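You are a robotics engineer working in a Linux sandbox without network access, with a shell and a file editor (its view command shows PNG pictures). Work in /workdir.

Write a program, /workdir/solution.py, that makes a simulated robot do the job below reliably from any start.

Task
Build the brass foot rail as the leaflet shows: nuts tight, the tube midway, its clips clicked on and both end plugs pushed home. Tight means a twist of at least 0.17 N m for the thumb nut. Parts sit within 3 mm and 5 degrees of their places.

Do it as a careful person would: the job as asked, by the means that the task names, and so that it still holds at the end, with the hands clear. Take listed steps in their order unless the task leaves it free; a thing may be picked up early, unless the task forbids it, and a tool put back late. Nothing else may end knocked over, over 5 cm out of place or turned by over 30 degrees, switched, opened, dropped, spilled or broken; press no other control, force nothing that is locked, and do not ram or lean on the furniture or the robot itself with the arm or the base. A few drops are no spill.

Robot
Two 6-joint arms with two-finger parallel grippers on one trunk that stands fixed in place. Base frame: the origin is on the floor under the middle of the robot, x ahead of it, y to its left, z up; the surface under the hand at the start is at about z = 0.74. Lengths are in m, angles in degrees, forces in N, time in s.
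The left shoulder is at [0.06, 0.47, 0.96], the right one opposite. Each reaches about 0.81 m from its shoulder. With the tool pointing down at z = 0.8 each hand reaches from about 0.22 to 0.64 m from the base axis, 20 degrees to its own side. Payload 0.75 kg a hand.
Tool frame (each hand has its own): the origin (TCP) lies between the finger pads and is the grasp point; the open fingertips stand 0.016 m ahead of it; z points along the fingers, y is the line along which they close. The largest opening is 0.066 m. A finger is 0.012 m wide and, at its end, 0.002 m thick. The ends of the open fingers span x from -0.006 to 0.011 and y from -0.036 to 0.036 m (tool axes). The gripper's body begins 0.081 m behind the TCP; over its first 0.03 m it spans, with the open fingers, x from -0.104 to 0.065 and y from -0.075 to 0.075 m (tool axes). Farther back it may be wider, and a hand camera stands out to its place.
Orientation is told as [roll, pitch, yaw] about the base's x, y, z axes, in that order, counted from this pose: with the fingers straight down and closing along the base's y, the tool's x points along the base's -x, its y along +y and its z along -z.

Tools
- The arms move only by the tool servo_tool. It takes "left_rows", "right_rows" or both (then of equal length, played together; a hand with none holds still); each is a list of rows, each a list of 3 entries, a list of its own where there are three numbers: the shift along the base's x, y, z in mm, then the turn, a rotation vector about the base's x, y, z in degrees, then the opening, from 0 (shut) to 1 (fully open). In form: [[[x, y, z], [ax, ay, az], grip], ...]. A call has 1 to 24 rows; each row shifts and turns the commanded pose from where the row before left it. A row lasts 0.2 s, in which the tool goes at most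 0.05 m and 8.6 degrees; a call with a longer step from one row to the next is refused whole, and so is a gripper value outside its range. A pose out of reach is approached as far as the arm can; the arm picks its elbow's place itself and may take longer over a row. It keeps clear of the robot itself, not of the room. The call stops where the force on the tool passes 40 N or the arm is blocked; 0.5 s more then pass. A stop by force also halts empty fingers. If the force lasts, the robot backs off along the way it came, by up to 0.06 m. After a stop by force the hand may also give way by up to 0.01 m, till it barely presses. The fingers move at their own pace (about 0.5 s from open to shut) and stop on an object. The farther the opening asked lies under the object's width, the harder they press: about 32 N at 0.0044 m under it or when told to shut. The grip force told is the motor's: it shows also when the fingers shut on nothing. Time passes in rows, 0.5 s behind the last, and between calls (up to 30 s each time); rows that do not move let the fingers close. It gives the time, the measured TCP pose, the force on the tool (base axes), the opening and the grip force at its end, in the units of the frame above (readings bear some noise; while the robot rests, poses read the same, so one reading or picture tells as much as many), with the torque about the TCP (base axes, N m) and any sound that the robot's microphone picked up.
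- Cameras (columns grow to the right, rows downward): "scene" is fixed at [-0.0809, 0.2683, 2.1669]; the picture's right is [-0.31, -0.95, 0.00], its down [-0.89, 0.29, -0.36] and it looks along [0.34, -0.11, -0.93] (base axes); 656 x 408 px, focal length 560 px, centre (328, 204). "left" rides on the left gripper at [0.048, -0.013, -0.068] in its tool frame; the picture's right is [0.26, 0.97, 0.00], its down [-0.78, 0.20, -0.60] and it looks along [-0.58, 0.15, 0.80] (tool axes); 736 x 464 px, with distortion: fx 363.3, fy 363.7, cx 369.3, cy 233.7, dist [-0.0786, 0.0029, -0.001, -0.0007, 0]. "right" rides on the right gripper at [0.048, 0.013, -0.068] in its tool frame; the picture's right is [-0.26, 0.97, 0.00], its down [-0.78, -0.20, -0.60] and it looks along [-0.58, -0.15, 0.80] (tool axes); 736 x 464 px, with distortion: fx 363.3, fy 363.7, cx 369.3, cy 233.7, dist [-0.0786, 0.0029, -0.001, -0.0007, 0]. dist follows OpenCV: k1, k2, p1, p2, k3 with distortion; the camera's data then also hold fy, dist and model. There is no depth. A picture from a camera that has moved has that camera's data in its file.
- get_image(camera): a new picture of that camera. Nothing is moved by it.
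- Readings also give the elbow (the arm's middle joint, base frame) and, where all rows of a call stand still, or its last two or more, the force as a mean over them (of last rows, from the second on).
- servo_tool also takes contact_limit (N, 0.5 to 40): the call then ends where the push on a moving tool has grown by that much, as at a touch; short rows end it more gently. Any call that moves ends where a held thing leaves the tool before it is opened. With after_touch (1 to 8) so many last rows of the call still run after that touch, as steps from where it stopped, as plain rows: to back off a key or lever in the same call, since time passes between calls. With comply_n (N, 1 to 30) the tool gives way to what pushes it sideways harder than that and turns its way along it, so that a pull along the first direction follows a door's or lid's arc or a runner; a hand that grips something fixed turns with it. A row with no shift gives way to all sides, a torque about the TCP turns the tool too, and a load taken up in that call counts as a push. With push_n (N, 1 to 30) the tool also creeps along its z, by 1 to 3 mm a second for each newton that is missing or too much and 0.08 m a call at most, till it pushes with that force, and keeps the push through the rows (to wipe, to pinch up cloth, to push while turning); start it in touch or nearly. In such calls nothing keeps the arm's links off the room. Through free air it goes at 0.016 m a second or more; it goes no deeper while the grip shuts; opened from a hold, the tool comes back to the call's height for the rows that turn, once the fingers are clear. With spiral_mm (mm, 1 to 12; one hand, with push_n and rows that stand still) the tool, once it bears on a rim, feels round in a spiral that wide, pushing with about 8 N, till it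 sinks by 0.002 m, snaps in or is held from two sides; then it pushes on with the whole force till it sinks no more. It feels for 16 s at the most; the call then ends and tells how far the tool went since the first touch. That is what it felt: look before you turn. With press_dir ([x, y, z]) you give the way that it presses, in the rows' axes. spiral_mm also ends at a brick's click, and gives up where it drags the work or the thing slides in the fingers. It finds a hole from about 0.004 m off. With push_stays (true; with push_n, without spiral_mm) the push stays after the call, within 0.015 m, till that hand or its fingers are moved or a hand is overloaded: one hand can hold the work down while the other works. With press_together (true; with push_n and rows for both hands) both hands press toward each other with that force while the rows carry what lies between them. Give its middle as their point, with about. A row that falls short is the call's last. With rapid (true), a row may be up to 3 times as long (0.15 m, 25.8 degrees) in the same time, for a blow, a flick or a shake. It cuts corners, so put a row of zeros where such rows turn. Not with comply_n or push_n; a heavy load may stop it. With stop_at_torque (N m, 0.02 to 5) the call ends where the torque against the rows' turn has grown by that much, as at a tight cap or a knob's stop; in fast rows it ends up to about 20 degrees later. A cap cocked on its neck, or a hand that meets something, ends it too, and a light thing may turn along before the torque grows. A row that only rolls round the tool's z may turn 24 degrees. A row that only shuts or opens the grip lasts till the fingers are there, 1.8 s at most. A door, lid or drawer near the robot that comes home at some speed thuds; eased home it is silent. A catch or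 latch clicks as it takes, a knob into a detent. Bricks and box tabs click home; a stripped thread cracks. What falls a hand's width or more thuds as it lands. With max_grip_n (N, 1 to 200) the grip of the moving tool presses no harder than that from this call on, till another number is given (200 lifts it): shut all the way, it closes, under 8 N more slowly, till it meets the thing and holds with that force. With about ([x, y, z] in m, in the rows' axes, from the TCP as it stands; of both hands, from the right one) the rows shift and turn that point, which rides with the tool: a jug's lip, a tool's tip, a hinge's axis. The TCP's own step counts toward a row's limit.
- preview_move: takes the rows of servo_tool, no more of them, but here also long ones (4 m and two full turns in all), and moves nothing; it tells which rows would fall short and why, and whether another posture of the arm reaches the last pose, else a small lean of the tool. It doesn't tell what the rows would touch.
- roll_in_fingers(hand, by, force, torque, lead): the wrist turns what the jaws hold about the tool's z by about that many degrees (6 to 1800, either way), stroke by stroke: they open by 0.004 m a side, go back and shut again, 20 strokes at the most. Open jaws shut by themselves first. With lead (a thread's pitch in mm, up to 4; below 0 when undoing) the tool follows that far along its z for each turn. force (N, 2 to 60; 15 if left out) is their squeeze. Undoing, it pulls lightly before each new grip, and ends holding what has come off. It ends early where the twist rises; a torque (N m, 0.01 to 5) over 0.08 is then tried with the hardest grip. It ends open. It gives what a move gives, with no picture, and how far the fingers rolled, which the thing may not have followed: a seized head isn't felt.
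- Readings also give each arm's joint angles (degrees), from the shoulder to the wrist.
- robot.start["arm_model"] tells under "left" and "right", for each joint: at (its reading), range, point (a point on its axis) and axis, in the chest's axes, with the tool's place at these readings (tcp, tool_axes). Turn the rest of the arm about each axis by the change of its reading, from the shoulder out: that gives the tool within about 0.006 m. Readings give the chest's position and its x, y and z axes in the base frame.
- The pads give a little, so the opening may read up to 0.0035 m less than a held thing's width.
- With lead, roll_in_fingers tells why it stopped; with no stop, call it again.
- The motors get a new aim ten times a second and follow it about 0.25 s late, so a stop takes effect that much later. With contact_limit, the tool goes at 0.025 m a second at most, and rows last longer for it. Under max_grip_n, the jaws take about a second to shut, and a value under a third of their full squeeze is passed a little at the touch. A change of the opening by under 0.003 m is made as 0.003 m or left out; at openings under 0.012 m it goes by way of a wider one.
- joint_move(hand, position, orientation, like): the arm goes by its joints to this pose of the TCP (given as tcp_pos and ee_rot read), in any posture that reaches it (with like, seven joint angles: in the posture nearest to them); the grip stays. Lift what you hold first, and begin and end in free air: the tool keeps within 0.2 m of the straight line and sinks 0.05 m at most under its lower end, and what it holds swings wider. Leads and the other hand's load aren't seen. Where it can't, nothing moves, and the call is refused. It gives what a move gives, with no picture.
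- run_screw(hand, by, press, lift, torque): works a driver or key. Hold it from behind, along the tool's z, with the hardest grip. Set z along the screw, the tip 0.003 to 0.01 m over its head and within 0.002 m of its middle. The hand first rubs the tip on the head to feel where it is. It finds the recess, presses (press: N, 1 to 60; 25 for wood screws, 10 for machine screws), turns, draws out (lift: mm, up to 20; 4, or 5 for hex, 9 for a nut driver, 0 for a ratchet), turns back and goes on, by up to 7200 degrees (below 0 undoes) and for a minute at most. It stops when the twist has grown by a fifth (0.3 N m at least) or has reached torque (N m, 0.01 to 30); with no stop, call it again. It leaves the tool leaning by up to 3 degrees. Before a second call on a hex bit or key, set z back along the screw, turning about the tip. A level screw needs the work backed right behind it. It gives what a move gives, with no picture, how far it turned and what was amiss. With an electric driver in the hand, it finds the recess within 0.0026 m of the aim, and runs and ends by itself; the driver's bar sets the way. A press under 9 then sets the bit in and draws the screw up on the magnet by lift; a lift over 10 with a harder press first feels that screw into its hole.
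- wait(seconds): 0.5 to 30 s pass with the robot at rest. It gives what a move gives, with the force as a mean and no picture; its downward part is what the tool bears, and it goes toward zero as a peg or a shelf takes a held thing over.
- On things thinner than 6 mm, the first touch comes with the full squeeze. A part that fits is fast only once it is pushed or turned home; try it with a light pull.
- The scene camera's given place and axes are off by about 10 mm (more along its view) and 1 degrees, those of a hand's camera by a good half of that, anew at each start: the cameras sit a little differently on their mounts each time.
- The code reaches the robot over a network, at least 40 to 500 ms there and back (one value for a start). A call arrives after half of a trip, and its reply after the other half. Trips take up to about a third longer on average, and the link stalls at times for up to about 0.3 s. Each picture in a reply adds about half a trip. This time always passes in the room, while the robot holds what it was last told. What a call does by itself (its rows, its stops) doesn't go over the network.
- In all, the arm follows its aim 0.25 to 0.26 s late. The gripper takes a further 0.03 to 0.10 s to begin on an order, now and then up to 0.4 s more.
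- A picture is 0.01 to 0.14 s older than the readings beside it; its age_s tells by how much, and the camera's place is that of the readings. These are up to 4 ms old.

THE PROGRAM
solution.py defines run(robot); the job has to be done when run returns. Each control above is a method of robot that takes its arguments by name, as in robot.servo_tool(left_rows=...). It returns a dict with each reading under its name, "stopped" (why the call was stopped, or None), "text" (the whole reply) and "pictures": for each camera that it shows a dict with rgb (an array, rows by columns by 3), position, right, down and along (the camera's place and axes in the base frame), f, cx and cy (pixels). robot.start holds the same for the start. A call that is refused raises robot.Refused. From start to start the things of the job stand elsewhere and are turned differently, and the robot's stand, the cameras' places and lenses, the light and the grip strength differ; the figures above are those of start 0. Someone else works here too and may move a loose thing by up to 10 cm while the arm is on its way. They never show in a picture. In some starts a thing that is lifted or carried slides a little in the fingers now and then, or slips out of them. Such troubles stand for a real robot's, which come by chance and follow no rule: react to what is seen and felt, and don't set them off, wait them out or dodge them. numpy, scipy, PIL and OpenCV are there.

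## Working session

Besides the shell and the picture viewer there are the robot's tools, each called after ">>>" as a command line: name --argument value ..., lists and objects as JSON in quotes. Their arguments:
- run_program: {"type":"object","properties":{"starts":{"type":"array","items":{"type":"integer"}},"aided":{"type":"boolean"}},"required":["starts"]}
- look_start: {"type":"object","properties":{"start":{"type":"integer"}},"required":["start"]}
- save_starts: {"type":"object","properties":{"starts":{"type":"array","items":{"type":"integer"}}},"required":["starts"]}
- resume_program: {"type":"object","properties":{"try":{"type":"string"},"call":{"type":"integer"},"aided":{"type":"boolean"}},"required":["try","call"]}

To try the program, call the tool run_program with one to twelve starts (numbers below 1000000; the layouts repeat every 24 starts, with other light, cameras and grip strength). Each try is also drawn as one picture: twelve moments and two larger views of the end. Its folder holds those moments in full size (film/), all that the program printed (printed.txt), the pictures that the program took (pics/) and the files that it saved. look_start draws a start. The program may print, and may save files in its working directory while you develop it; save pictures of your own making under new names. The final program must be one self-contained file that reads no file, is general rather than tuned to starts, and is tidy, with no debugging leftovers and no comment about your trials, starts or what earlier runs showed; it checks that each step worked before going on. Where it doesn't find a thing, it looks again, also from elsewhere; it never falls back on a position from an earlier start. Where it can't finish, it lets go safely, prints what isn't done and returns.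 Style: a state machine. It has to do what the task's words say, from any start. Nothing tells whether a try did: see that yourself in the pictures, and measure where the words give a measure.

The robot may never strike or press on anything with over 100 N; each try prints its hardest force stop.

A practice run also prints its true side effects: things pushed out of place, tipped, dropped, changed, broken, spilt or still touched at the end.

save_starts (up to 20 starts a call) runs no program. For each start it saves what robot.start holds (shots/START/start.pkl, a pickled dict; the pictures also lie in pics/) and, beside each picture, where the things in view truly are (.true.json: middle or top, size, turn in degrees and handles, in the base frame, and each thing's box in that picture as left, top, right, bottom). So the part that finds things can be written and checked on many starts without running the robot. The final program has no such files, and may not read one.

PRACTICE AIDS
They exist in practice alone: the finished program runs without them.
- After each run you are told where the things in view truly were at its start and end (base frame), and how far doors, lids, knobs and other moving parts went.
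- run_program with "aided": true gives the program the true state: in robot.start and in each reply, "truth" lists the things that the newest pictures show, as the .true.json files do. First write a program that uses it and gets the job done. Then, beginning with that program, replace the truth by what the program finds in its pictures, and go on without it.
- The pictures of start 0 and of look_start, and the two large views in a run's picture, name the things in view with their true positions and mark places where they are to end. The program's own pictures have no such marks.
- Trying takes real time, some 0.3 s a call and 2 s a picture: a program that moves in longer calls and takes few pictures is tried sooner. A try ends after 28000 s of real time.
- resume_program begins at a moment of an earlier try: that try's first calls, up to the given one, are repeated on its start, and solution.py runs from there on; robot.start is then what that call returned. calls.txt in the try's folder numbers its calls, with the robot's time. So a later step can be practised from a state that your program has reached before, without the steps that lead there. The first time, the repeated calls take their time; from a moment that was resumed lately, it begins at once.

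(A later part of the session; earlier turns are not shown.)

```bash
cd /workdir; cat src/00_head.py src/12_kit.py src/20_picture.py src/30_model.py
```

```text
"""Builds the brass foot rail: blocks, brackets, nuts, tube, clips, plugs.

All lengths are in metres and all angles in radians unless a name says otherwise.
Poses are 4 x 4 matrices. Every part's frame has its origin in the middle of its
underside as it first stands on the table.
"""
import itertools

import cv2
import numpy as np
from scipy.spatial.transform import Rotation

MM = 1e-3
DEG = np.pi / 180
TABLE_Z = 0.74
HANDS = ("left", "right")
EX, EY, EZ = np.eye(3)
TOOL_DOWN = np.diag([-1.0, 1.0, -1.0])


# ---------------------------------------------------------------- poses

def norm(v):
    return float(np.linalg.norm(v))


def unit(v):
    return v / np.maximum(np.linalg.norm(v, axis=-1, keepdims=True), 1e-12)


def turn(vector):
    return cv2.Rodrigues(np.asarray(vector, float))[0]


def turn_of(R):
    return Rotation.from_matrix(R).as_rotvec()


def pose(p=(0, 0, 0), R=None):
    T = np.eye(4)
    T[:3, 3] = p
    if R is not None:
        T[:3, :3] = R
    return T


def flat_pose(x, y, z, yaw):
    return pose((x, y, z), turn(EZ * yaw))


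def inv(T):
    return pose(-T[:3, :3].T @ T[:3, 3], T[:3, :3].T)


def carry(T, points):
    return np.asarray(points, float) @ T[:3, :3].T + T[:3, 3]


def shifted(T, shift):
    return pose(T[:3, 3] + shift, T[:3, :3])


def gap(A, B):
    """The shift and the turn, in the outer frame, that take pose A to pose B."""
    return np.r_[B[:3, 3] - A[:3, 3], turn_of(B[:3, :3] @ A[:3, :3].T)]


def moved(T, step):
    return pose(T[:3, 3] + step[:3], turn(step[3:]) @ T[:3, :3])


def yaw_of(T):
    return float(np.arctan2(T[1, 0], T[0, 0]))


def angle_between(a, b):
    return float(np.arccos(np.clip(unit(a) @ unit(b), -1, 1)))


BOTH = (-1, 1)


def board_shape():
    stud = [(0, 19.9), (2.85, 19.9), (2.85, 58.4), (2.15, 59.7), (0, 59.7)]
    return Shape([(box((-229.8, 229.8), (-54.8, 54.8), (0, 19.9)), WALNUT)]
                 + [(lathe(stud, at=(x, 0, 0), sides=16), STEEL) for x in (-185, -85, 85, 185)]
                 + [(box((-12, 12), (s * 54.8, s * 77), (0, 1.5)), STEEL) for s in BOTH], step=1.51)


def block_shape():
    return Shape([(box((-70, 70), (-24.9, 24.9), (0, 18.1)), OAK)] + [hole(3.7, s * 50, 18.1) for s in BOTH])


def bracket_shape():
    post = [(0, 4.7), (16, 4.7), (10.6, 8.5), (10.6, 29.6), (0, 29.6)]
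    return Shape([(box((-64, 64), (-19.9, 19.9), (0, 4.7)), BRASS), (lathe(post, sides=24), BRASS),
                  (ring(19.4, 24.4, -11.8, 11.8, at=(0, 0, 52), axis="x", span=(180, 360), sides=16), BRASS)]
                 + [(box((s * 8.2, s * 11.8), (t * 23.4, t * 27.7), (41.5, 51.9)), BRASS) for s in BOTH for t in BOTH]
                 + [hole(3.6, s * 50, 4.7) for s in BOTH])


def nut_shape():
    return Shape([(ring(0, 10.8, 0, 12, sides=24), STEEL), hole(3.2, 0, 12)])


def tube_shape():
    return Shape([(ring(16.5, 19, -220, 220, at=(0, 0, 19), axis="x", sides=48), BRASS)], step=3.01)


def clip_shape():
    return Shape([(ring(19.7, 24.6, -11.8, 11.8, at=(0, 0, 9.7), axis="x", span=(0, 180), sides=16), BRASS)]
                 + [(box((-7.3, 7.3), (s * 23.4, s * 28), (0, 17.4)), BRASS) for s in BOTH])


def plug_shape():
    dome = [(19 * np.cos(a), 35.2 + 9.8 * np.sin(a)) for a in np.linspace(0, np.pi / 2, 7)]
    return Shape([(lathe([(0, 0), (14.15, 0), (15.6, 3), (15.6, 26.7), (19, 26.7)] + dome), BRASS)])


def finger_shape(side):
    cuts = [(15.2, -1.05, 8.95, 8.95, 1.16, -0.27, -0.27), (-18.8, -12.4, 15.4, 16, 15.7, 2.7, 3.4),
            (-45, -25, 30, 30, 22, 4, 4), (-62, -25, 32, 32, 24, 4, 4)]
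    sections = [[(back, side * pad_back, z), (pad_front, side * pad, z), (front, side * outer, z), (back, side * outer, z)]
                for z, back, pad_front, front, outer, pad_back, pad in cuts]
    return Shape([(loft(sections), BLACK)], exact_above=-17)


def leaflet_shape():
    """The leaning leaflet; the hands also keep out of the room behind it, where its prop stands."""
    shape = Shape([(loft([[(x, 96, 0), (x, -37, 265), (x, -38, 265), (x, 95, 0)] for x in (-210, 210)]), PAPER)], step=5.01)
    shape.solids = [(np.array([0, -z / 4, z + 5]) * MM, np.array([210, 96 - z / 4, 5]) * MM, None) for z in range(0, 265, 10)]
    shape.low[1] = -0.096
    return shape


def tube_rests_shape():
    return Shape([(box((s * 125, s * 155), (-32, 32), (0, 22)), OAK) for s in BOTH], step=5.01)


def trunk_shape():
    """The slab that carries the arms, from the chest."""
    return Shape([(box((-300, 184), (-640, 640), (-260, -121)), BLACK)], step=100)


SHAPES = {"board": board_shape(), "block": block_shape(), "bracket": bracket_shape(), "nut": nut_shape(),
          "tube": tube_shape(), "clip": clip_shape(), "plug": plug_shape(), "leaflet": leaflet_shape(),
          "tube rests": tube_rests_shape(), "trunk": trunk_shape(), "finger+": finger_shape(1), "finger-": finger_shape(-1)}
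KIT = {"block": 2, "bracket": 2, "nut": 4, "tube": 1, "clip": 2, "plug": 2}
ROUND = ("nut", "plug")
WEIGHT = {"block": 0.9, "bracket": 2.8, "nut": 0.3, "tube": 3.6, "clip": 0.7, "plug": 2.4}

# Heights over the table, and places along the board and the tube.
BOARD_TOP, BLOCK_Z, BRACKET_Z, PLATE_Z, THREAD_Z, STUD_TOP, AXIS_Z = np.array([20, 22.3, 40.7, 45.4, 52, 60, 92.6]) * MM
PAIR_X, STUD_X = 0.135, (-0.185, -0.085, 0.085, 0.185)
TUBE_HALF, TUBE_RADIUS, SPIGOT, PLUG_HEIGHT, CLIP_AXIS, CLIP_TOP = np.array([220, 19, 26.7, 45, 9.7, 34.3]) * MM

# ---------------------------------------------------------------- pictures

def step_up(x, low, high):
    return np.clip((x - low) / (high - low), 0, 1)


class Picture:
    """One camera picture, its lens and, per pixel, how well each material fits."""

    def __init__(self, data, camera):
        self.camera = camera
        self.rgb = data["rgb"].astype(np.float32)
        self.height, self.width = self.rgb.shape[:2]
        self.focal = np.array([data["f"], data.get("fy", data["f"])], float)
        self.centre = np.array([data["cx"], data["cy"]], float) - 0.5
        self.dist = np.asarray(data.get("dist", np.zeros(5)), float)
        self.material, self.shadow, self.edges = None, None, {}

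    def project(self, points):
        """Pixels of points in the camera's frame; far outside for points out of view."""
        z = np.maximum(points[:, 2], 1e-4)
        x, y = points[:, 0] / z, points[:, 1] / z
        k1, k2, p1, p2, k3 = self.dist
        r2 = np.minimum(x * x + y * y, 2.5)
        gain = 1 + r2 * (k1 + r2 * (k2 + r2 * k3))
        return np.c_[x * gain + 2 * p1 * x * y + p2 * (r2 + 2 * x * x),
                     y * gain + 2 * p2 * x * y + p1 * (r2 + 2 * y * y)] * self.focal + self.centre

    def rays(self, pixels):
        flat = (np.asarray(pixels, float).reshape(-1, 1, 2) - self.centre) / self.focal
        flat = cv2.undistortPoints(flat, np.eye(3), self.dist)[:, 0]
        return unit(np.c_[flat, np.ones(len(flat))])

    def grid(self, cell):
        columns, rows = (np.arange(size // cell) * cell + (cell - 1) / 2 for size in (self.width, self.height))
        return np.stack(np.meshgrid(columns, rows), -1).reshape(-1, 2)

    def inside(self, pixels, margin=0):
        return ((pixels >= margin) & (pixels <= np.array([self.width, self.height]) - 1 - margin)).all(-1)

    def sort_colours(self, on_table):
        """Tells the materials by their hue against that of the table, seen at these pixels."""
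        smooth = cv2.GaussianBlur(self.rgb, (0, 0), 0.9)
        level = np.log(smooth + 6)
        light, red, yellow = level.mean(2), level[..., 0] - level[..., 1], level[..., 1] - level[..., 2]
        u, v = on_table.astype(int).T
        seen = np.c_[light[v, u], red[v, u], yellow[v, u]]
        wood = (seen[:, 0] > 4.0) & (seen[:, 2] > 0.09) & (seen[:, 2] < 0.45)
        usual = np.array([4.7, 0.15, 0.24])
        if wood.sum() > 20:
            usual = np.median(seen[wood], 0)
            usual = np.median(seen[wood & (np.abs(seen[:, 2] - usual[2]) <= 0.07)].tolist() + [usual], 0)
        light, red, yellow = (level - np.float32(base) for level, base in zip((light, red, yellow), usual))
        glare = step_up(smooth[..., 0], 225, 245) * step_up(-red, 0.0, 0.05)
        self.shadow = shadow = step_up(-light, 0.7, 1.2)
        table = np.maximum(step_up(-np.hypot(red, yellow), -0.13, -0.07), 0.7 * shadow)
        walnut = np.maximum(step_up(-yellow, 0.06, 0.13) * step_up(-light, -0.1, 0.2) * step_up(red, -0.1, -0.04),
                            0.7 * shadow)
        oak = step_up(yellow + red, 0.08, 0.16) * step_up(-yellow, -0.5, -0.35) * step_up(red, 0.0, 0.05) * (1 - 0.7 * shadow)
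        brass = np.maximum(step_up(yellow, 0.07, 0.16) * (1 - 0.3 * shadow), glare)
        steel = step_up(-red, 0.03, 0.07) * step_up(-yellow, 0.09, 0.16) * step_up(light, -1.1, -0.7)
        black = step_up(-light, 0.2, 0.6) * step_up(-yellow, 0.03, 0.12)
        paper = step_up(light, 0.08, 0.22) * step_up(-yellow, 0.08, 0.15)
        self.material = np.stack([(255 * m).astype(np.uint8)
                                  for m in (table, walnut, oak, brass, steel, black, paper, 1 - black, np.ones_like(light))])

    def share(self, layer, pixels, maps=None):
        """How well each pixel fits the material given for it, or its value in a layer of other maps."""
        u = np.clip(pixels[..., 0] + 0.5, 0, self.width - 1).astype(int)
        v = np.clip(pixels[..., 1] + 0.5, 0, self.height - 1).astype(int)
        return (self.material if maps is None else maps)[layer, v, u] * np.float32(1 / 255)

    def edge_maps(self, pace):
        """For eight directions across an edge, how clear an edge lies within half a pace of each pixel."""
        size = 2 * int(pace / 2) + 1
        if not self.edges:
            smooth = cv2.GaussianBlur(self.rgb, (0, 0), 0.8)
            slopes = [cv2.Sobel(smooth, -1, *axis, scale=0.25) for axis in ((1, 0), (0, 1))]
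            mix = np.float32([[1 / 3, 1, 0.58], [1 / 3, -1, 0.58], [1 / 3, 0, -1.15]])
            u, v = (slope @ mix for slope in slopes)
            uu, uv, vv = ((a * b) @ np.ones(3, np.float32) for a, b in ((u, u), (u, v), (v, v)))
            strength = np.sqrt(np.hypot(uu - vv, 2 * uv))
            clear = np.tanh(np.maximum(strength - 2.5, 0) / (6 + 0.08 * (smooth @ mix[:, 0])))
            clear *= step_up(strength / (cv2.dilate(strength, np.ones((5, 5), np.uint8)) + 1e-3), 0.4, 0.8)
            direction = np.arctan2(2 * uv, uu - vv)
            self.edges[1] = np.array([(255 * clear * step_up(np.cos(direction - np.float32(k * np.pi / 4)), 0.3, 0.85)).astype(np.uint8)
                                      for k in range(8)])
        if size not in self.edges:
            self.edges[size] = np.array([cv2.dilate(m, np.ones((size, size), np.uint8)) for m in self.edges[1]])
        return self.edges[size]

    def edges_across(self, outline, reach):
        """The best few colour edges along each outline normal: offsets and their merits."""
        offsets = np.arange(-reach - 1.5, reach + 1.6, 0.5)
        normal = outline.normal[:, None]
        line = outline.pixels[:, None] + offsets[None, :, None] * normal
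        along = normal[..., ::-1] * [1, -1]
        colour = sum(cv2.remap(self.rgb, (line + k * along).astype(np.float32), None, cv2.INTER_LINEAR,
                               borderMode=cv2.BORDER_REPLICATE) for k in (-1.5, -0.5, 0.5, 1.5)) / 4
        change = colour[:, 4:] - colour[:, :-4]
        grey = change.mean(2)
        strength = np.sqrt(grey ** 2 + 2 * ((change - grey[..., None]) ** 2).sum(2))
        before, middle, after = strength[:, :-2], strength[:, 1:-1], strength[:, 2:]
        line, level = line[:, 3:-3], colour[:, 3:-3].mean(2)
        merit = np.tanh(np.maximum(middle - 2.5, 0) / (6 + 0.08 * level))
        merit *= (middle >= before) & (middle > after) & self.inside(line, 2)
        merit *= 0.25 + 0.75 * self.share(outline.inner[:, None], line - 2.2 * normal)
        merit *= 0.25 + 0.75 * self.share(outline.outer[:, None], line + 2.2 * normal)
        exact = offsets[3:-3] + 0.25 * (after - before) / np.maximum(2 * middle - before - after, 1e-6)
        best = np.argsort(-merit, 1)[:, :6]
        return np.take_along_axis(exact, best, 1), np.take_along_axis(merit, best, 1)


# ---------------------------------------------------------------- the estimate of where everything is

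class Frame:
    """A pose, relative to its parent, whose error is a part of the model's state."""

    def __init__(self, model, size=6, shape=None):
        self.model, self.shape = model, shape
        self.index = model.grow(size)
        self.basis = np.eye(6, size)
        self.parent, self.base = None, np.eye(4)

    def put(self, base, spread, parent=None):
        """Starts the estimate anew; spread is in mm and degrees, in the parent's axes."""
        self.base, self.parent = base, parent
        self.model.x[self.index] = 0
        self.model.P[self.index] = 0
        self.model.P[:, self.index] = 0
        self.loosen(spread)

    def loosen(self, spread):
        i = self.index[:6]
        self.model.P[i, i] += (np.asarray(spread, float) * np.repeat([MM, DEG], 3)) ** 2

    @property
    def local(self):
        return moved(self.base, self.basis @ self.model.x[self.index])

    @property
    def T(self):
        return self.local if self.parent is None else self.parent.T @ self.local

    @property
    def p(self):
        return self.T[:3, 3]

    def slopes(self, points, directions):
        """How far points riding on this frame go along the directions, per unit of state."""
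        J = np.zeros((len(points), len(self.model.x)))
        frame = self
        while frame is not None:
            R = np.eye(3) if frame.parent is None else frame.parent.T[:3, :3]
            J[:, frame.index] += np.c_[directions @ R, np.cross(points - frame.p, directions) @ R] @ frame.basis
            frame = frame.parent
        return J


class Outline:
    """The edge points of one body that a picture should show."""

    def __init__(self, picture, body, others, spacing):
        shape, T = body.shape, body.T
        self.picture, self.body = picture, body
        to_camera = inv(picture.camera.T) @ T
        eye = inv(to_camera)[:3, 3]
        view = unit(eye - shape.points)
        a, b = (shape.side_a * view).sum(1), (shape.side_b * view).sum(1)
        rim = (a > 0) != (b > 0)
        k = np.flatnonzero((rim | (shape.sharp & (np.minimum(a, b) > 0.08))) & shape.exact)
        local = carry(to_camera, shape.points[k])
        pixels = picture.project(local)
        keep = picture.inside(pixels, 4) & (local[:, 2] > 0.02)
        k, local, pixels = k[keep], local[keep], pixels[keep]
        outward = unit(shape.side_a[k] + shape.side_b[k])
        ahead = picture.project(local + shape.tangents[k] @ to_camera[:3, :3].T * 1e-4) - pixels
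        normal = unit(ahead[:, ::-1] * [1, -1])
        aside = picture.project(local + outward @ to_camera[:3, :3].T * 1e-4) - pixels
        normal *= np.where((normal * aside).sum(1) < 0, -1, 1)[:, None]
        cell = np.c_[pixels // spacing, np.arctan2(normal[:, 1], normal[:, 0]) // 0.8, rim[k]]
        first = np.unique(cell, axis=0, return_index=True)[1]
        first = first[np.linalg.norm(ahead[first], axis=1) * local[first, 2] > 0.25e-4 * picture.focal[0]]
        k, self.pixels, self.normal = k[first], pixels[first], normal[first]
        self.k, self.points, self.rim = k, shape.points[k], rim[k]
        self.inner, self.outer = shape.point_stuff[k], np.full(len(k), ANY)
        if len(k):
            self.drop_hidden(carry(T, self.points + outward[first] * 2e-4), others)
        self.weight = np.where(self.rim, 1.0, 0.5)

    def drop_hidden(self, probes, others):
        picture = self.picture
        camera = picture.camera.T
        eye = camera[:3, 3]
        far = np.linalg.norm(probes - eye, axis=1)
        rays = np.r_[unit(probes - eye), picture.rays(self.pixels + 3 * self.normal) @ camera[:3, :3].T,
                     picture.rays(self.pixels - 2 * self.normal) @ camera[:3, :3].T]
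        depth, stuff, who = (part.reshape(3, -1) for part in cast(others, eye, rays))
        foreign = who[1:] != id(self.body)
        keep = (depth[0] > far - 1e-4) & ~(foreign & (depth[1:] < far - 0.02)).any(0)
        self.outer = np.where(self.rim | (depth[1] < far + 0.01), stuff[1], ANY)
        if self.body.shape.material == BLACK:
            self.outer[self.outer != BLACK] = NOT_BLACK
        self.inner = np.where(depth[2] < far + 0.01, stuff[2], ANY)
        for name in ("k", "points", "pixels", "normal", "rim", "inner", "outer"):
            setattr(self, name, getattr(self, name)[keep])

    def suits(self, k, shifts, pace):
        """How well the edges at points k and the colours on both their sides agree, for each set of pixel shifts."""
        picture, normal = self.picture, self.normal[k]
        pixels = self.pixels[k].astype(np.float32) + shifts
        off = (max(2.2, 0.7 * pace) * normal).astype(np.float32)
        direction = np.round(np.arctan2(normal[:, 1], normal[:, 0]) * 8 / np.pi).astype(int) % 8
        fit = 2 * picture.share(direction, pixels, picture.edge_maps(pace))
        for own, other, at in ((self.inner[k], self.outer[k], pixels - off), (self.outer[k], self.inner[k], pixels + off)):
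            fit = fit + picture.share(own, at) * (own != ANY) - 0.5 * picture.share(other, at) * (other != ANY) * (other != own)
        return (fit * picture.inside(pixels)).mean(1)

    def now(self):
        """The pixels at the present estimate."""
        return self.picture.project(carry(inv(self.picture.camera.T) @ self.body.T, self.points))

    def slopes(self, normal):
        camera = self.picture.camera
        T = camera.T
        points = carry(self.body.T, self.points)
        local = carry(inv(T), points)
        pixels = self.picture.project(local)
        gradient = np.stack([((self.picture.project(local + e * 1e-5) - pixels) * normal).sum(1)
                             for e in np.eye(3)], 1) @ T[:3, :3].T * 1e5
        return self.body.slopes(points, gradient) - camera.slopes(points, gradient)


def cast(bodies, eye, rays):
    """Distance to and material of what each ray meets first: a body or the table's plane."""
    depth = np.where(rays[:, 2] < -1e-3, (TABLE_Z - 3e-4 - eye[2]) / np.minimum(rays[:, 2], -1e-3), 9.0)
    stuff = np.where(on_table(eye + rays * depth[:, None]), TABLE, ANY)
    who = np.full(len(rays), -1)
    for body in bodies:
        T = body.T
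        d, s = body.shape.cast(carry(inv(T), eye), rays @ T[:3, :3])
        stuff = np.where(d < depth, s, stuff)
        who = np.where(d < depth, id(body), who)
        depth = np.minimum(d, depth)
    return depth, stuff, who


def on_table(points):
    return (points[..., 0] > 0.2) & (points[..., 0] < 0.82) & (np.abs(points[..., 1]) < 0.63)


class Model:
    """A Kalman filter over the poses of hands, cameras and parts, updated by picture edges."""

    def __init__(self):
        self.x, self.P, self.spare = np.zeros(0), np.zeros((0, 0)), []

    def grow(self, size):
        if size == 6 and self.spare:
            return self.spare.pop()
        self.x, self.P = np.pad(self.x, (0, size)), np.pad(self.P, (0, size))
        return np.arange(len(self.x) - size, len(self.x))

    def solve(self, start, J, residual, weight):
        """One Gauss-Newton step from the present state, with the prior at start."""
        A = (J * weight[:, None]).T @ J
        b = J.T @ (weight * (residual + J @ (self.x - start)))
        self.x = start + np.linalg.solve(np.eye(len(b)) + self.P @ A, self.P @ b)
        return A

    def slide(self, outline, start):
        """Moves the estimate to where a shifted, turned and scaled outline suits the colours best."""
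        k = np.flatnonzero(outline.rim | (outline.inner != outline.outer))
        if len(k) < 12:
            return None
        J = [outline.slopes(np.tile(e, (len(outline.points), 1))) for e in np.eye(2)]
        middle = outline.pixels.mean(0)
        arm = outline.pixels - middle
        size = np.sqrt((arm ** 2).sum(1).mean())
        modes = [(1 + 0 * arm[:, 0], 0 * arm[:, 0]), (0 * arm[:, 0], 1 + 0 * arm[:, 0]),
                 (-arm[:, 1] / size, arm[:, 0] / size), (arm[:, 0] / size, arm[:, 1] / size)]
        rows = np.array([(a @ J[0] + b @ J[1]) / len(arm) for a, b in modes])
        sigma = np.sqrt(np.einsum("ij,jk,ik->i", rows, self.P, rows))
        if sigma.max() < 2:
            return None
        k = k[np.linspace(0, len(k) - 1, min(len(k), 90)).astype(int)]
        field = np.array(modes, np.float32).transpose(0, 2, 1)
        best, reach = np.zeros((1, 4)), np.minimum(3 * sigma, [90, 90, 0.3 * size, 0.2 * size])
        pace = float(np.clip(reach[:2].max() / 10, 1.5, max(size / 5, 1.5)))
        while True:
            counts = np.minimum(reach / pace + 0.3, [22, 22, 2, 1] if reach[:2].max() > 3 * pace else 2).astype(int)
            steps = pace * np.array(list(itertools.product(*[range(-n, n + 1) for n in counts])))
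            grid = (best[:, None] + steps).reshape(-1, 4)
            score = np.concatenate([outline.suits(k, np.tensordot(part, field[:, k], 1), pace)
                                    for part in np.array_split(grid.astype(np.float32), 1 + len(grid) // 2000)])
            score -= 0.015 * ((grid / np.maximum(sigma, 1)) ** 2).sum(1)
            if pace <= 1.5:
                return outline, outline.pixels + np.tensordot(grid[score.argmax()], field, 1)
            best = []
            while len(best) < 3 and score.max() > -9:
                best.append(grid[score.argmax()])
                score[np.abs(grid - best[-1])[:, :2].max(1) < 1.5 * pace] = -9
            best, reach, pace = np.array(best), np.minimum(3 * sigma, pace), max(pace / 2.5, 1.5)

    def follow(self, start, aims):
        for _ in range(3):
            J, residual, weight = [], [], []
            for outline, aim in aims:
                for axis, e in enumerate(np.eye(2)):
                    J.append(outline.slopes(np.tile(e, (len(aim), 1))))
                    residual.append((aim - outline.now())[:, axis])
                    weight.append(np.full(len(aim), 1.0 / len(aim)))
            self.solve(start, np.vstack(J), np.concatenate(residual), np.concatenate(weight))

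    def fit(self, views, bodies, search=True):
        """Updates the state by the edges of (picture, body) pairs; gives each pair's share of edges found."""
        start = self.x.copy()
        aims = []
        for picture, body in views if search else ():
            aim = self.slide(Outline(picture, body, bodies, 5), start)
            if aim:
                aims.append(aim)
                self.follow(start, aims)
        A, found = 0, []
        for reach, sigmas in ((12, (5, 4, 3, 2.5)), (6, (2.5, 2, 1.5, 1.2)), (3.5, (1.0, 0.8, 0.7, 0.7))):
            outlines = [Outline(picture, body, bodies, 4) for picture, body in views]
            used = [o for o in outlines if len(o.points) >= 6]
            if not used:
                return [0.0] * len(views)
            for o in used:
                o.offsets, o.merits = o.picture.edges_across(o, reach)
                o.J = o.slopes(o.normal)
            for sigma in sigmas:
                residual, weight = [], []
                for o in used:
                    miss = o.offsets - ((o.now() - o.pixels) * o.normal).sum(1)[:, None]
                    like = o.merits ** 2 * np.exp(-0.5 * (miss / sigma) ** 2)
                    total = like.sum(1)
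                    residual.append((like * miss).sum(1) / (total + 1e-9))
                    trust = total / (total + 0.15) * o.weight
                    weight.append(trust / max(sigma, 1.0) ** 2 * min(1.0, 100 / o.weight.sum()))
                    o.found = float(trust.sum() / o.weight.sum())
                A = self.solve(start, np.vstack([o.J for o in used]), np.concatenate(residual), np.concatenate(weight))
            found = [o.found if o in used else 0.0 for o in outlines]
        P = np.linalg.solve(np.eye(len(self.x)) + self.P @ A, self.P)
        self.P = (P + P.T) / 2
        return found
```

```bash
cd /workdir; cat src/35_find.py src/47_room.py src/52_survey.py
```

```text
# ---------------------------------------------------------------- finding parts

def lying(kind, tip=(0, 0, 0), rise=0.0):
    """The pose of a part that lies on the table, tipped over by a turn given in degrees."""
    R = turn(np.array(tip) * DEG)
    return pose((0, 0, TABLE_Z + rise - (SHAPES[kind].corners @ R.T)[:, 2].min()), R)


def silhouette(picture, shape, T, scale):
    """The mask of a shape at pose T, scaled, and the picture's pixel at the mask's corner."""
    pixels = picture.project(carry(inv(picture.camera.T) @ T, shape.triangles.reshape(-1, 3))).clip(-2000, 3000)
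    corner = pixels.min(0) - 5 / scale
    mask = np.zeros(np.ceil((pixels.max(0) - corner) * scale + 6).astype(int)[::-1], np.uint8)
    corners = np.round((pixels - corner) * scale * 16).astype(np.int32).reshape(-1, 3, 2)
    a, b = corners[:, 1] - corners[:, 0], corners[:, 2] - corners[:, 0]
    for triangle in corners[a[:, 0] * b[:, 1] < a[:, 1] * b[:, 0]]:
        cv2.fillConvexPoly(mask, triangle, 1, cv2.LINE_8, 4)
    return mask, corner


def patch(size):
    return cv2.getStructuringElement(cv2.MORPH_ELLIPSE, (size, size))


def on_plane(picture, pixels, z):
    T = picture.camera.T
    rays = picture.rays(pixels) @ T[:3, :3].T
    return T[:3, 3] + rays * ((z - T[2, 3]) / np.minimum(rays[:, 2], -1e-3))[:, None]


def match_shape(picture, shape, rest, yaws, pixel, reach, evidence, seen):
    """The pose near a pixel at which the shape, lying as at rest, covers the evidence best."""
    middle = carry(rest, shape.middle)
    spot = on_plane(picture, [pixel], middle[2])[0]
    distance = norm(spot - picture.camera.p)
    span = 2 * shape.radius * picture.focal[0] / distance
    if not 4 < span < 1200:
        return 0.0, rest
    scale = min(1.0, max(48, 24 * shape.radius / np.sort(shape.high - shape.low)[1]) / span)
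    half = int((0.8 * span + reach) * scale) + 12
    corner = np.asarray(pixel) - half / scale
    warp = np.array([[scale, 0, -corner[0] * scale], [0, scale, -corner[1] * scale]])
    blur = max(1, int(1 / scale))
    evidence, seen = (cv2.warpAffine(cv2.blur(m, (blur, blur)), warp, (2 * half, 2 * half))
                      for m in (evidence * seen, seen))
    best = 0.0, rest
    for yaw in yaws:
        T = flat_pose(spot[0], spot[1], 0, yaw) @ shifted(rest, (-middle[0], -middle[1], 0))
        inner, origin = silhouette(picture, shape, T, scale)
        if max(inner.shape) >= 2 * half:
            continue
        border = (cv2.dilate(inner, np.ones((7, 7), np.uint8)) - inner).astype(np.float32)
        inner = cv2.blur(inner.astype(np.float32), (3, 3)) * inner
        inner = np.clip(2 * inner - 1, 0, 1)
        hit, known, spill = (cv2.matchTemplate(a, b, cv2.TM_CCORR)
                             for a, b in ((evidence, inner), (seen, inner), (evidence, border)))
        score = hit / (0.75 * known + 0.25 * inner.sum() + spill * (0.6 * inner.sum() / border.sum() + 0.3))
        _, top, _, at = cv2.minMaxLoc(score)
        if top > best[0]:
            place = on_plane(picture, [pixel + corner + np.array(at) / scale - origin], middle[2])[0]
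            best = top, shifted(T, place - spot)
    return best


class Expected:
    """What a picture should show by the present estimate, and where it shows the bare table or board."""

    CELL = 4

    def __init__(self, picture, bodies):
        self.picture = picture
        self.grid = picture.grid(self.CELL)
        T = picture.camera.T
        _, self.stuff, self.who = cast(bodies, T[:3, 3], picture.rays(self.grid) @ T[:3, :3].T)
        self.bare = cv2.erode(self.spread(np.isin(self.stuff, (TABLE, WALNUT))), patch(11))
        self.clear = cv2.erode(self.spread(~np.isin(self.stuff, (BLACK, PAPER))), patch(11))

    def spread(self, cells):
        picture = self.picture
        cells = cells.reshape(picture.height // self.CELL, -1).astype(np.float32)
        return cv2.resize(cells, (picture.width, picture.height), interpolation=cv2.INTER_NEAREST)

    def in_view(self, shape, T):
        """The share of a shape that is neither outside the picture nor behind the fingers or the leaflet."""
        pixels = self.picture.project(carry(inv(self.picture.camera.T) @ T, shape.hull))
        u, v = pixels[self.picture.inside(pixels, 3)].astype(int).T
        return self.clear[v, u].sum() / len(pixels)

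    def presence(self, body):
        """The share of a body's pixels, those in deep shadow left out, that have its colour."""
        pixels = self.grid[self.who == id(body)]
        lit = 1 - self.picture.shadow[tuple(pixels[:, ::-1].astype(int).T)]
        return self.picture.share(body.shape.material, pixels) @ lit / lit.sum() if lit.sum() > 5 else np.nan


def sightings(picture, expected, tips):
    """(Score, kind, pose) of each part that explains a patch of colour where table or board should be bare."""
    colours = picture.material * np.float32(1 / 255)
    on_board, found = expected.spread(expected.stuff == WALNUT), []
    seen = expected.bare * (1 - 0.7 * picture.shadow * (1 - on_board))
    for materials in ((OAK, BRASS), (STEEL,)):
        mask = (colours[list(materials)].max(0) * expected.bare > 0.5).astype(np.uint8)
        mask = cv2.morphologyEx(cv2.morphologyEx(mask, cv2.MORPH_CLOSE, patch(3)), cv2.MORPH_OPEN, patch(5))
        _, labels, stats, middles = cv2.connectedComponentsWithStats(mask)
        for label in range(1, len(stats)):
            (*_, width, height, area), middle = stats[label], middles[label]
            area *= (norm(on_plane(picture, [middle], TABLE_Z + 0.015)[0] - picture.camera.p) / picture.focal[0]) ** 2
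            rise = BOARD_TOP * (on_board[labels == label].mean() > 0.8)
            options = []
            for kind, tip in tips:
                shape = SHAPES[kind]
                sides = np.sort(shape.high - shape.low)
                if shape.material in materials and 0.25 * sides[0] * sides[2] < area < 8 * sides[1] * sides[2]:
                    yaws = np.arange(0, 360 if any(tip) else 1 if kind in ROUND else 180, min(20, 0.7 / shape.radius))
                    score, T = match_shape(picture, shape, lying(kind, tip, rise), yaws * DEG, middle, max(width, height) / 3,
                                           colours[shape.material], seen)
                    options.append((score - 0.03 * any(tip), kind, T))
            found += sorted(options, key=lambda option: -option[0])[:2]
    return sorted(found, key=lambda option: -option[0])

# ---------------------------------------------------------------- room for the hands

def box_skin(x, y, z, spacing=12):
    grid = np.stack(np.meshgrid(*[np.linspace(a, b, int((b - a) / spacing) + 2) for a, b in (x, y, z)]), -1)
    inner = np.zeros(grid.shape[:3], bool)
    inner[1:-1, 1:-1, 1:-1] = True
    return grid[~inner] * MM


def finger_skin(side):
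    """Points on a finger, as it lies when the hand is shut."""
    z, low, high, inner, outer = np.array([[15.2, -1.5, 9.5, -0.3, 1.5], [-20, -13.5, 17.5, 3.3, 16.3], [-35, -19.5, 22, 4.8, 22.3],
                                           [-50, -25, 28, 6, 25], [-62, -20, 21, 7, 27], [-81, -25, 30, 7, 27]]).T
    points = []
    for level in np.r_[15.2:-45:-3.5, -50:-81:-8]:
        a, b, c, d = (np.interp(-level, -z, edge) for edge in (low, high, inner, outer))
        points += [(x, side * y, level) for x in np.linspace(a, b, 5) for y in (c, d)]
        points += [(x, side * (c + d) / 2, level) for x in (a, b)]
    return np.array(points) * MM


FINGER_SKIN = np.r_[finger_skin(1), finger_skin(-1)]
FINGER_SIDE = np.repeat([EY, -EY], len(FINGER_SKIN) // 2, 0)
BODY_SKIN = np.r_[box_skin((-30, 30), (-73, 73), (-105, -83)), box_skin((-32, 32), (-32, 32), (-225, -105), 20),
                  box_skin((-102, -32), (-25, 25), (-150, -106)), box_skin((30, 62), (-24, 24), (-92, -68))]
BODY_MARGIN = 7 * MM


class Room:
    """The table and the bodies on it, at their present estimates."""

    def __init__(self, bodies):
        self.bodies = [(body.shape, inv(body.T)) for body in bodies]

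    def gap_to(self, points, table=True):
        """The least distance of some points from anything; distances over 3 cm are not told apart."""
        least = min(0.03, points[:, 2].min() - TABLE_Z) if table else 0.03
        middle = points.mean(0)
        size = np.sqrt(((points - middle) ** 2).sum(1).max())
        for shape, back in self.bodies:
            if norm(carry(back, middle) - shape.middle) < size + shape.radius + least:
                local = carry(back, points)
                near = ((local > shape.low - 0.03) & (local < shape.high + 0.03)).all(1)
                if near.any():
                    least = min(least, shape.distance(local[near]).min())
        return least

    def finger_gap(self, T, width, table=True):
        return self.gap_to(carry(T, FINGER_SKIN + FINGER_SIDE * width / 2), table)

    def body_gap(self, T):
        return self.gap_to(carry(T, BODY_SKIN)) - BODY_MARGIN

    def arm_gap(self, arm, q, width, load):
        """The least gap of forearm, hand, fingers (as they are and at a new width) and load at joint readings q."""
        T = arm.true_at(q)
        elbow, wrist = arm.linkage.chain(q)[2][2:4]
        least = min(self.body_gap(T), self.finger_gap(T, width), self.finger_gap(T, arm.width),
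                    self.gap_to(np.linspace(elbow, wrist, 12) - EZ * 0.03) - 0.015)
        return least if load is None else min(least, self.gap_to(carry(T, load)))


def strain(arm, T, planning=True):
    """How awkward a pose is for an arm: about 0 to 3, or infinite if it is out of reach. Plans keep some leeway."""
    linkage = arm.linkage
    if linkage.stretch(T) > 0.615:
        return np.inf
    q = arm.joints_for(T)
    spare = np.minimum(q - linkage.LOW, linkage.HIGH - q) / DEG
    if (spare < (0 if planning else -linkage.LEEWAY / DEG)).any() or q[4] < (12 if planning else 8) * DEG:
        return np.inf
    return float((np.maximum(1 - spare / [20, 10, 25, 25, 12, 25], 0) ** 2).sum()
                 + max(1 - (q[4] / DEG - 12) / 20, 0) ** 2 + 0.3 * (q[3] / 2) ** 2 + 0.1 * (q[5] / 2) ** 2)



# ---------------------------------------------------------------- surveying the table

TIPS = {"block": [(90, 0, 0)], "bracket": [(79.4, 0, 0), (0, 135, 0), (180, 0, 0)], "nut": [(90, 0, 0)],
        "clip": [(0, 90, 0), (90, 0, 0), (180, 0, 0)], "plug": [(83, 0, 0), (180, 0, 0)]}


def view_of(rig, arm, x, y, distance, swing=0.0, z=TABLE_Z):
    """The tool's pose from which the hand's camera looks at a point, turned aside by swing degrees."""
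    target, room, options = np.array([x, y, z]), rig.room(), []
    bearing = np.arctan2(*(target - arm.linkage.shoulder)[1::-1]) + arm.side * swing * DEG
    for lean in range(20, -41, -10):
        R = turn(EZ * bearing) @ TOOL_DOWN @ turn(EY * lean * DEG)
        T = pose(target - R @ (unit(arm.mount[:3, :3] @ [0, -0.25, 1]) * distance + arm.mount[:3, 3]), R)
        if min(room.body_gap(T), room.finger_gap(T, arm.OPENING)) > 0.015:
            options.append((strain(arm, T) + ((lean - 20) / 40) ** 2, T))
    cost, T = min(options, key=lambda option: option[0], default=(np.inf, None))
    return T if cost < np.inf else None


def calibrate_cameras(rig):
    """Measures, by the open fingers, how each camera sits on its hand."""
    waiting = list(rig.arms)
    for x, y, swing, least in ((0.42, 0.42, 0, 0.6), (0.52, 0.38, 40, 0.6), (0.42, 0.34, -30, 0.55), (0.45, 0.45, 15, 0.4)):
        rig.travel({arm: view_of(rig, arm, x, arm.side * y, 0.35, swing) for arm in waiting}, Arm.OPENING)
        for arm in list(waiting):
            arm.camera.put(arm.mount, arm.MOUNT_SPREAD, arm)
            shares = rig.measure(rig.picture(arm), arm.fingers, 0)
            log('fingers', arm.name, np.round(list(shares.values()), 2), rig.model.x[arm.camera.index] / U)
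            if np.mean(list(shares.values())) > least:
                waiting.remove(arm)
        if not waiting:
            return
    raise Trouble("a hand's camera does not show its fingers")


def find_from_above(rig, kinds):
    """Finds big things in the scene camera's picture; gives those found, by kind."""
    picture = rig.picture()
    colours = picture.material * np.float32(1 / 255)
    robot = cv2.morphologyEx(((colours[STEEL] > 0.5) & (colours[PAPER] < 0.3)).astype(np.float32), cv2.MORPH_OPEN, patch(9))
    table = cv2.dilate(Expected(picture, []).bare, patch(11)) * (1 - robot)
    reach = 0.25 * picture.focal[0] / norm(picture.camera.p - [0.5, 0, TABLE_Z])
    looks = {"board": (0.52, 0, colours[WALNUT] * (1 - colours[STEEL]), table, [0.1, 0.02, 0.02]),
             "tube": (0.42, 0.012, colours[BRASS], table, [6, 0.2, 0]),
             "leaflet": (0.75, 0, cv2.morphologyEx(colours[PAPER], cv2.MORPH_CLOSE, patch(15)), 1 - robot, [2, 1, 1])}
    found = {}
    for kind in kinds:
        x, rise, evidence, seen, spread = looks[kind]
        rest = lying(kind, rise=rise)
        pixel = picture.project(carry(inv(picture.camera.T), [carry(rest, SHAPES[kind].middle) + EX * x]))[0]
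        score, T = match_shape(picture, SHAPES[kind], rest, np.arange(45, 136, 3) * DEG, pixel, reach, evidence, seen)
        if score > 0.5:
            found[kind] = Part(rig.model, kind)
            found[kind].put(T, [60, 60, *spread, 4])
            (rig.obstacles if kind == "leaflet" else rig.parts).append(found[kind])
    if "board" in found:
        rig.board = found["board"]
    shares = rig.measure(picture, list({rig.board, *found.values()} - {None}), 0.1)
    log('from above', [(p.kind, round(v, 2)) for p, v in shares.items()])
    return found


def observe(rig, picture):
    """Measures the loose parts in a hand's picture, forgets those gone and adds new ones; gives the known ones' shares."""
    arm = picture.camera.parent
    expected = Expected(picture, rig.in_sight(arm))
    shown = [part for part in rig.loose() if expected.in_view(part.shape, part.T) > 0.3]
    shares = rig.measure(picture, [rig.board] + [body for body in rig.obstacles if body.kind == "leaflet"] + shown, 0.25)
    expected = Expected(picture, rig.in_sight(arm))
    for part in shown:
        in_view = expected.in_view(part.shape, part.T)
        part.merit = min(part.merit + in_view * (shares[part] - 0.4), 0.6)
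        if part.merit < 0 or in_view > 0.7 and expected.presence(part) + shares[part] < 0.8:
            log('  gone', part.kind, part.p, round(shares[part], 2), expected.presence(part))
            shares[part] = 0.0
            rig.forget(part)
    expected = Expected(picture, rig.in_sight(arm))
    tips = [(kind, tip) for kind in TIPS for tip in [(0, 0, 0)] + TIPS[kind] * (kind in rig.dropped)]
    for score, kind, T in sightings(picture, expected, tips):
        shape = SHAPES[kind]
        in_view = expected.in_view(shape, T)
        score += 0.1 * (kind in missing(rig))
        core = np.concatenate([np.linspace(middle - half / 2, middle + half / 2, 5) for middle, half, _ in shape.solids])
        if score < 0.6 or in_view < 0.4 or score + in_view < 1.2 or Room(rig.parts).gap_to(carry(T, core), False) < -MM:
            continue
        part, upright = Part(rig.model, kind), T[2, 2] > 0.9
        part.put(T, [8, 8, 0.1, 0.05, 0.05, 0 if kind in ROUND else 8] if upright else [8, 8, 1, 4, 4, 8])
        rig.parts.append(part)
        part.merit = rig.measure(picture, [part], 0.4)[part] - 0.4
        log('  new', kind, round(score, 2), round(part.merit + .4, 2), part.p * 1e3, 'up' if upright else T[2, :3])
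        if part.merit < 0:
            rig.forget(part)
    return shares


def look_from(rig, views):
    """Observes the table by each arm that can take its view, given as (x, y, distance, swing)."""
    poses = {arm: view_of(rig, arm, *view) for arm, view in views.items()}
    poses = {arm: T for arm, T in poses.items() if T is not None}
    if poses:
        rig.travel({arm: poses.get(arm, park_pose(arm)) for arm in rig.arms}, Arm.OPENING)
    for arm in poses:
        observe(rig, rig.picture(arm))


def survey(rig):
    """Looks over the board and both sides of the table, which also shows how the arms truly stand."""
    x, y = rig.board.p[:2]
    for ahead, aside, distance, swing in ((0, 0.13, 0.35, 0), (0, 0.22, 0.28, -50), (0, 0.2, 0.28, 75), (-0.2, 0.14, 0.35, -20)):
        look_from(rig, {arm: (x + ahead, y + arm.side * aside, distance, swing) for arm in rig.arms})
    for x, y, swing in ((0.38, 0.43, 0), (0.58, 0.4, 40)):
        look_from(rig, {arm: (x, arm.side * y, 0.35, swing) for arm in rig.arms})


def missing(rig):
    return [kind for kind, count in KIT.items() if sum(part.kind == kind for part in rig.parts) < count]


def search(rig, offset):
    """Looks round where a part was last seen, then all over the table, for as long as small parts are missing."""
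    views, near = [], rig.last_seen
    if near is not None:
        arms = sorted(rig.arms, key=lambda arm: norm(near - arm.linkage.shoulder))
        views += [{arms[i]: (*near[:2], distance, swing + offset)}
                  for i, distance, swing in ((0, 0.3, 0), (0, 0.3, 60), (0, 0.3, -60), (1, 0.35, 0), (0, 0.2, 20))]
    for swing in (offset - 35, offset + 50):
        views += [{arm: (x, arm.side * y, 0.29, swing) for arm in rig.arms}
                  for x, y in ((0.66, 0.32), (0.6, 0.52), (0.36, 0.52), (0.3, 0.28), (0.5, 0.3))]
        views += [{arm: (rig.board.p[0] + ahead, rig.board.p[1] + arm.side * 0.06, 0.27, swing)}
                  for arm in rig.arms for ahead in (-0.25, -0.1, 0.1)]
    for view in views:
        if set(missing(rig)) <= {"tube"}:
            return
        log('search', missing(rig))
        look_from(rig, view)


def park_pose(arm):
    return pose((0.26, arm.side * 0.44, 1.04), turn(EZ * arm.side * 20 * DEG) @ TOOL_DOWN)


def park(rig, *arms):
    """Takes arms to their own sides of the table."""
    goals = {arm: park_pose(arm) for arm in arms if norm(arm.p - park_pose(arm)[:3, 3]) > 0.03}
    if goals:
        rig.travel(goals, rest=0)
```

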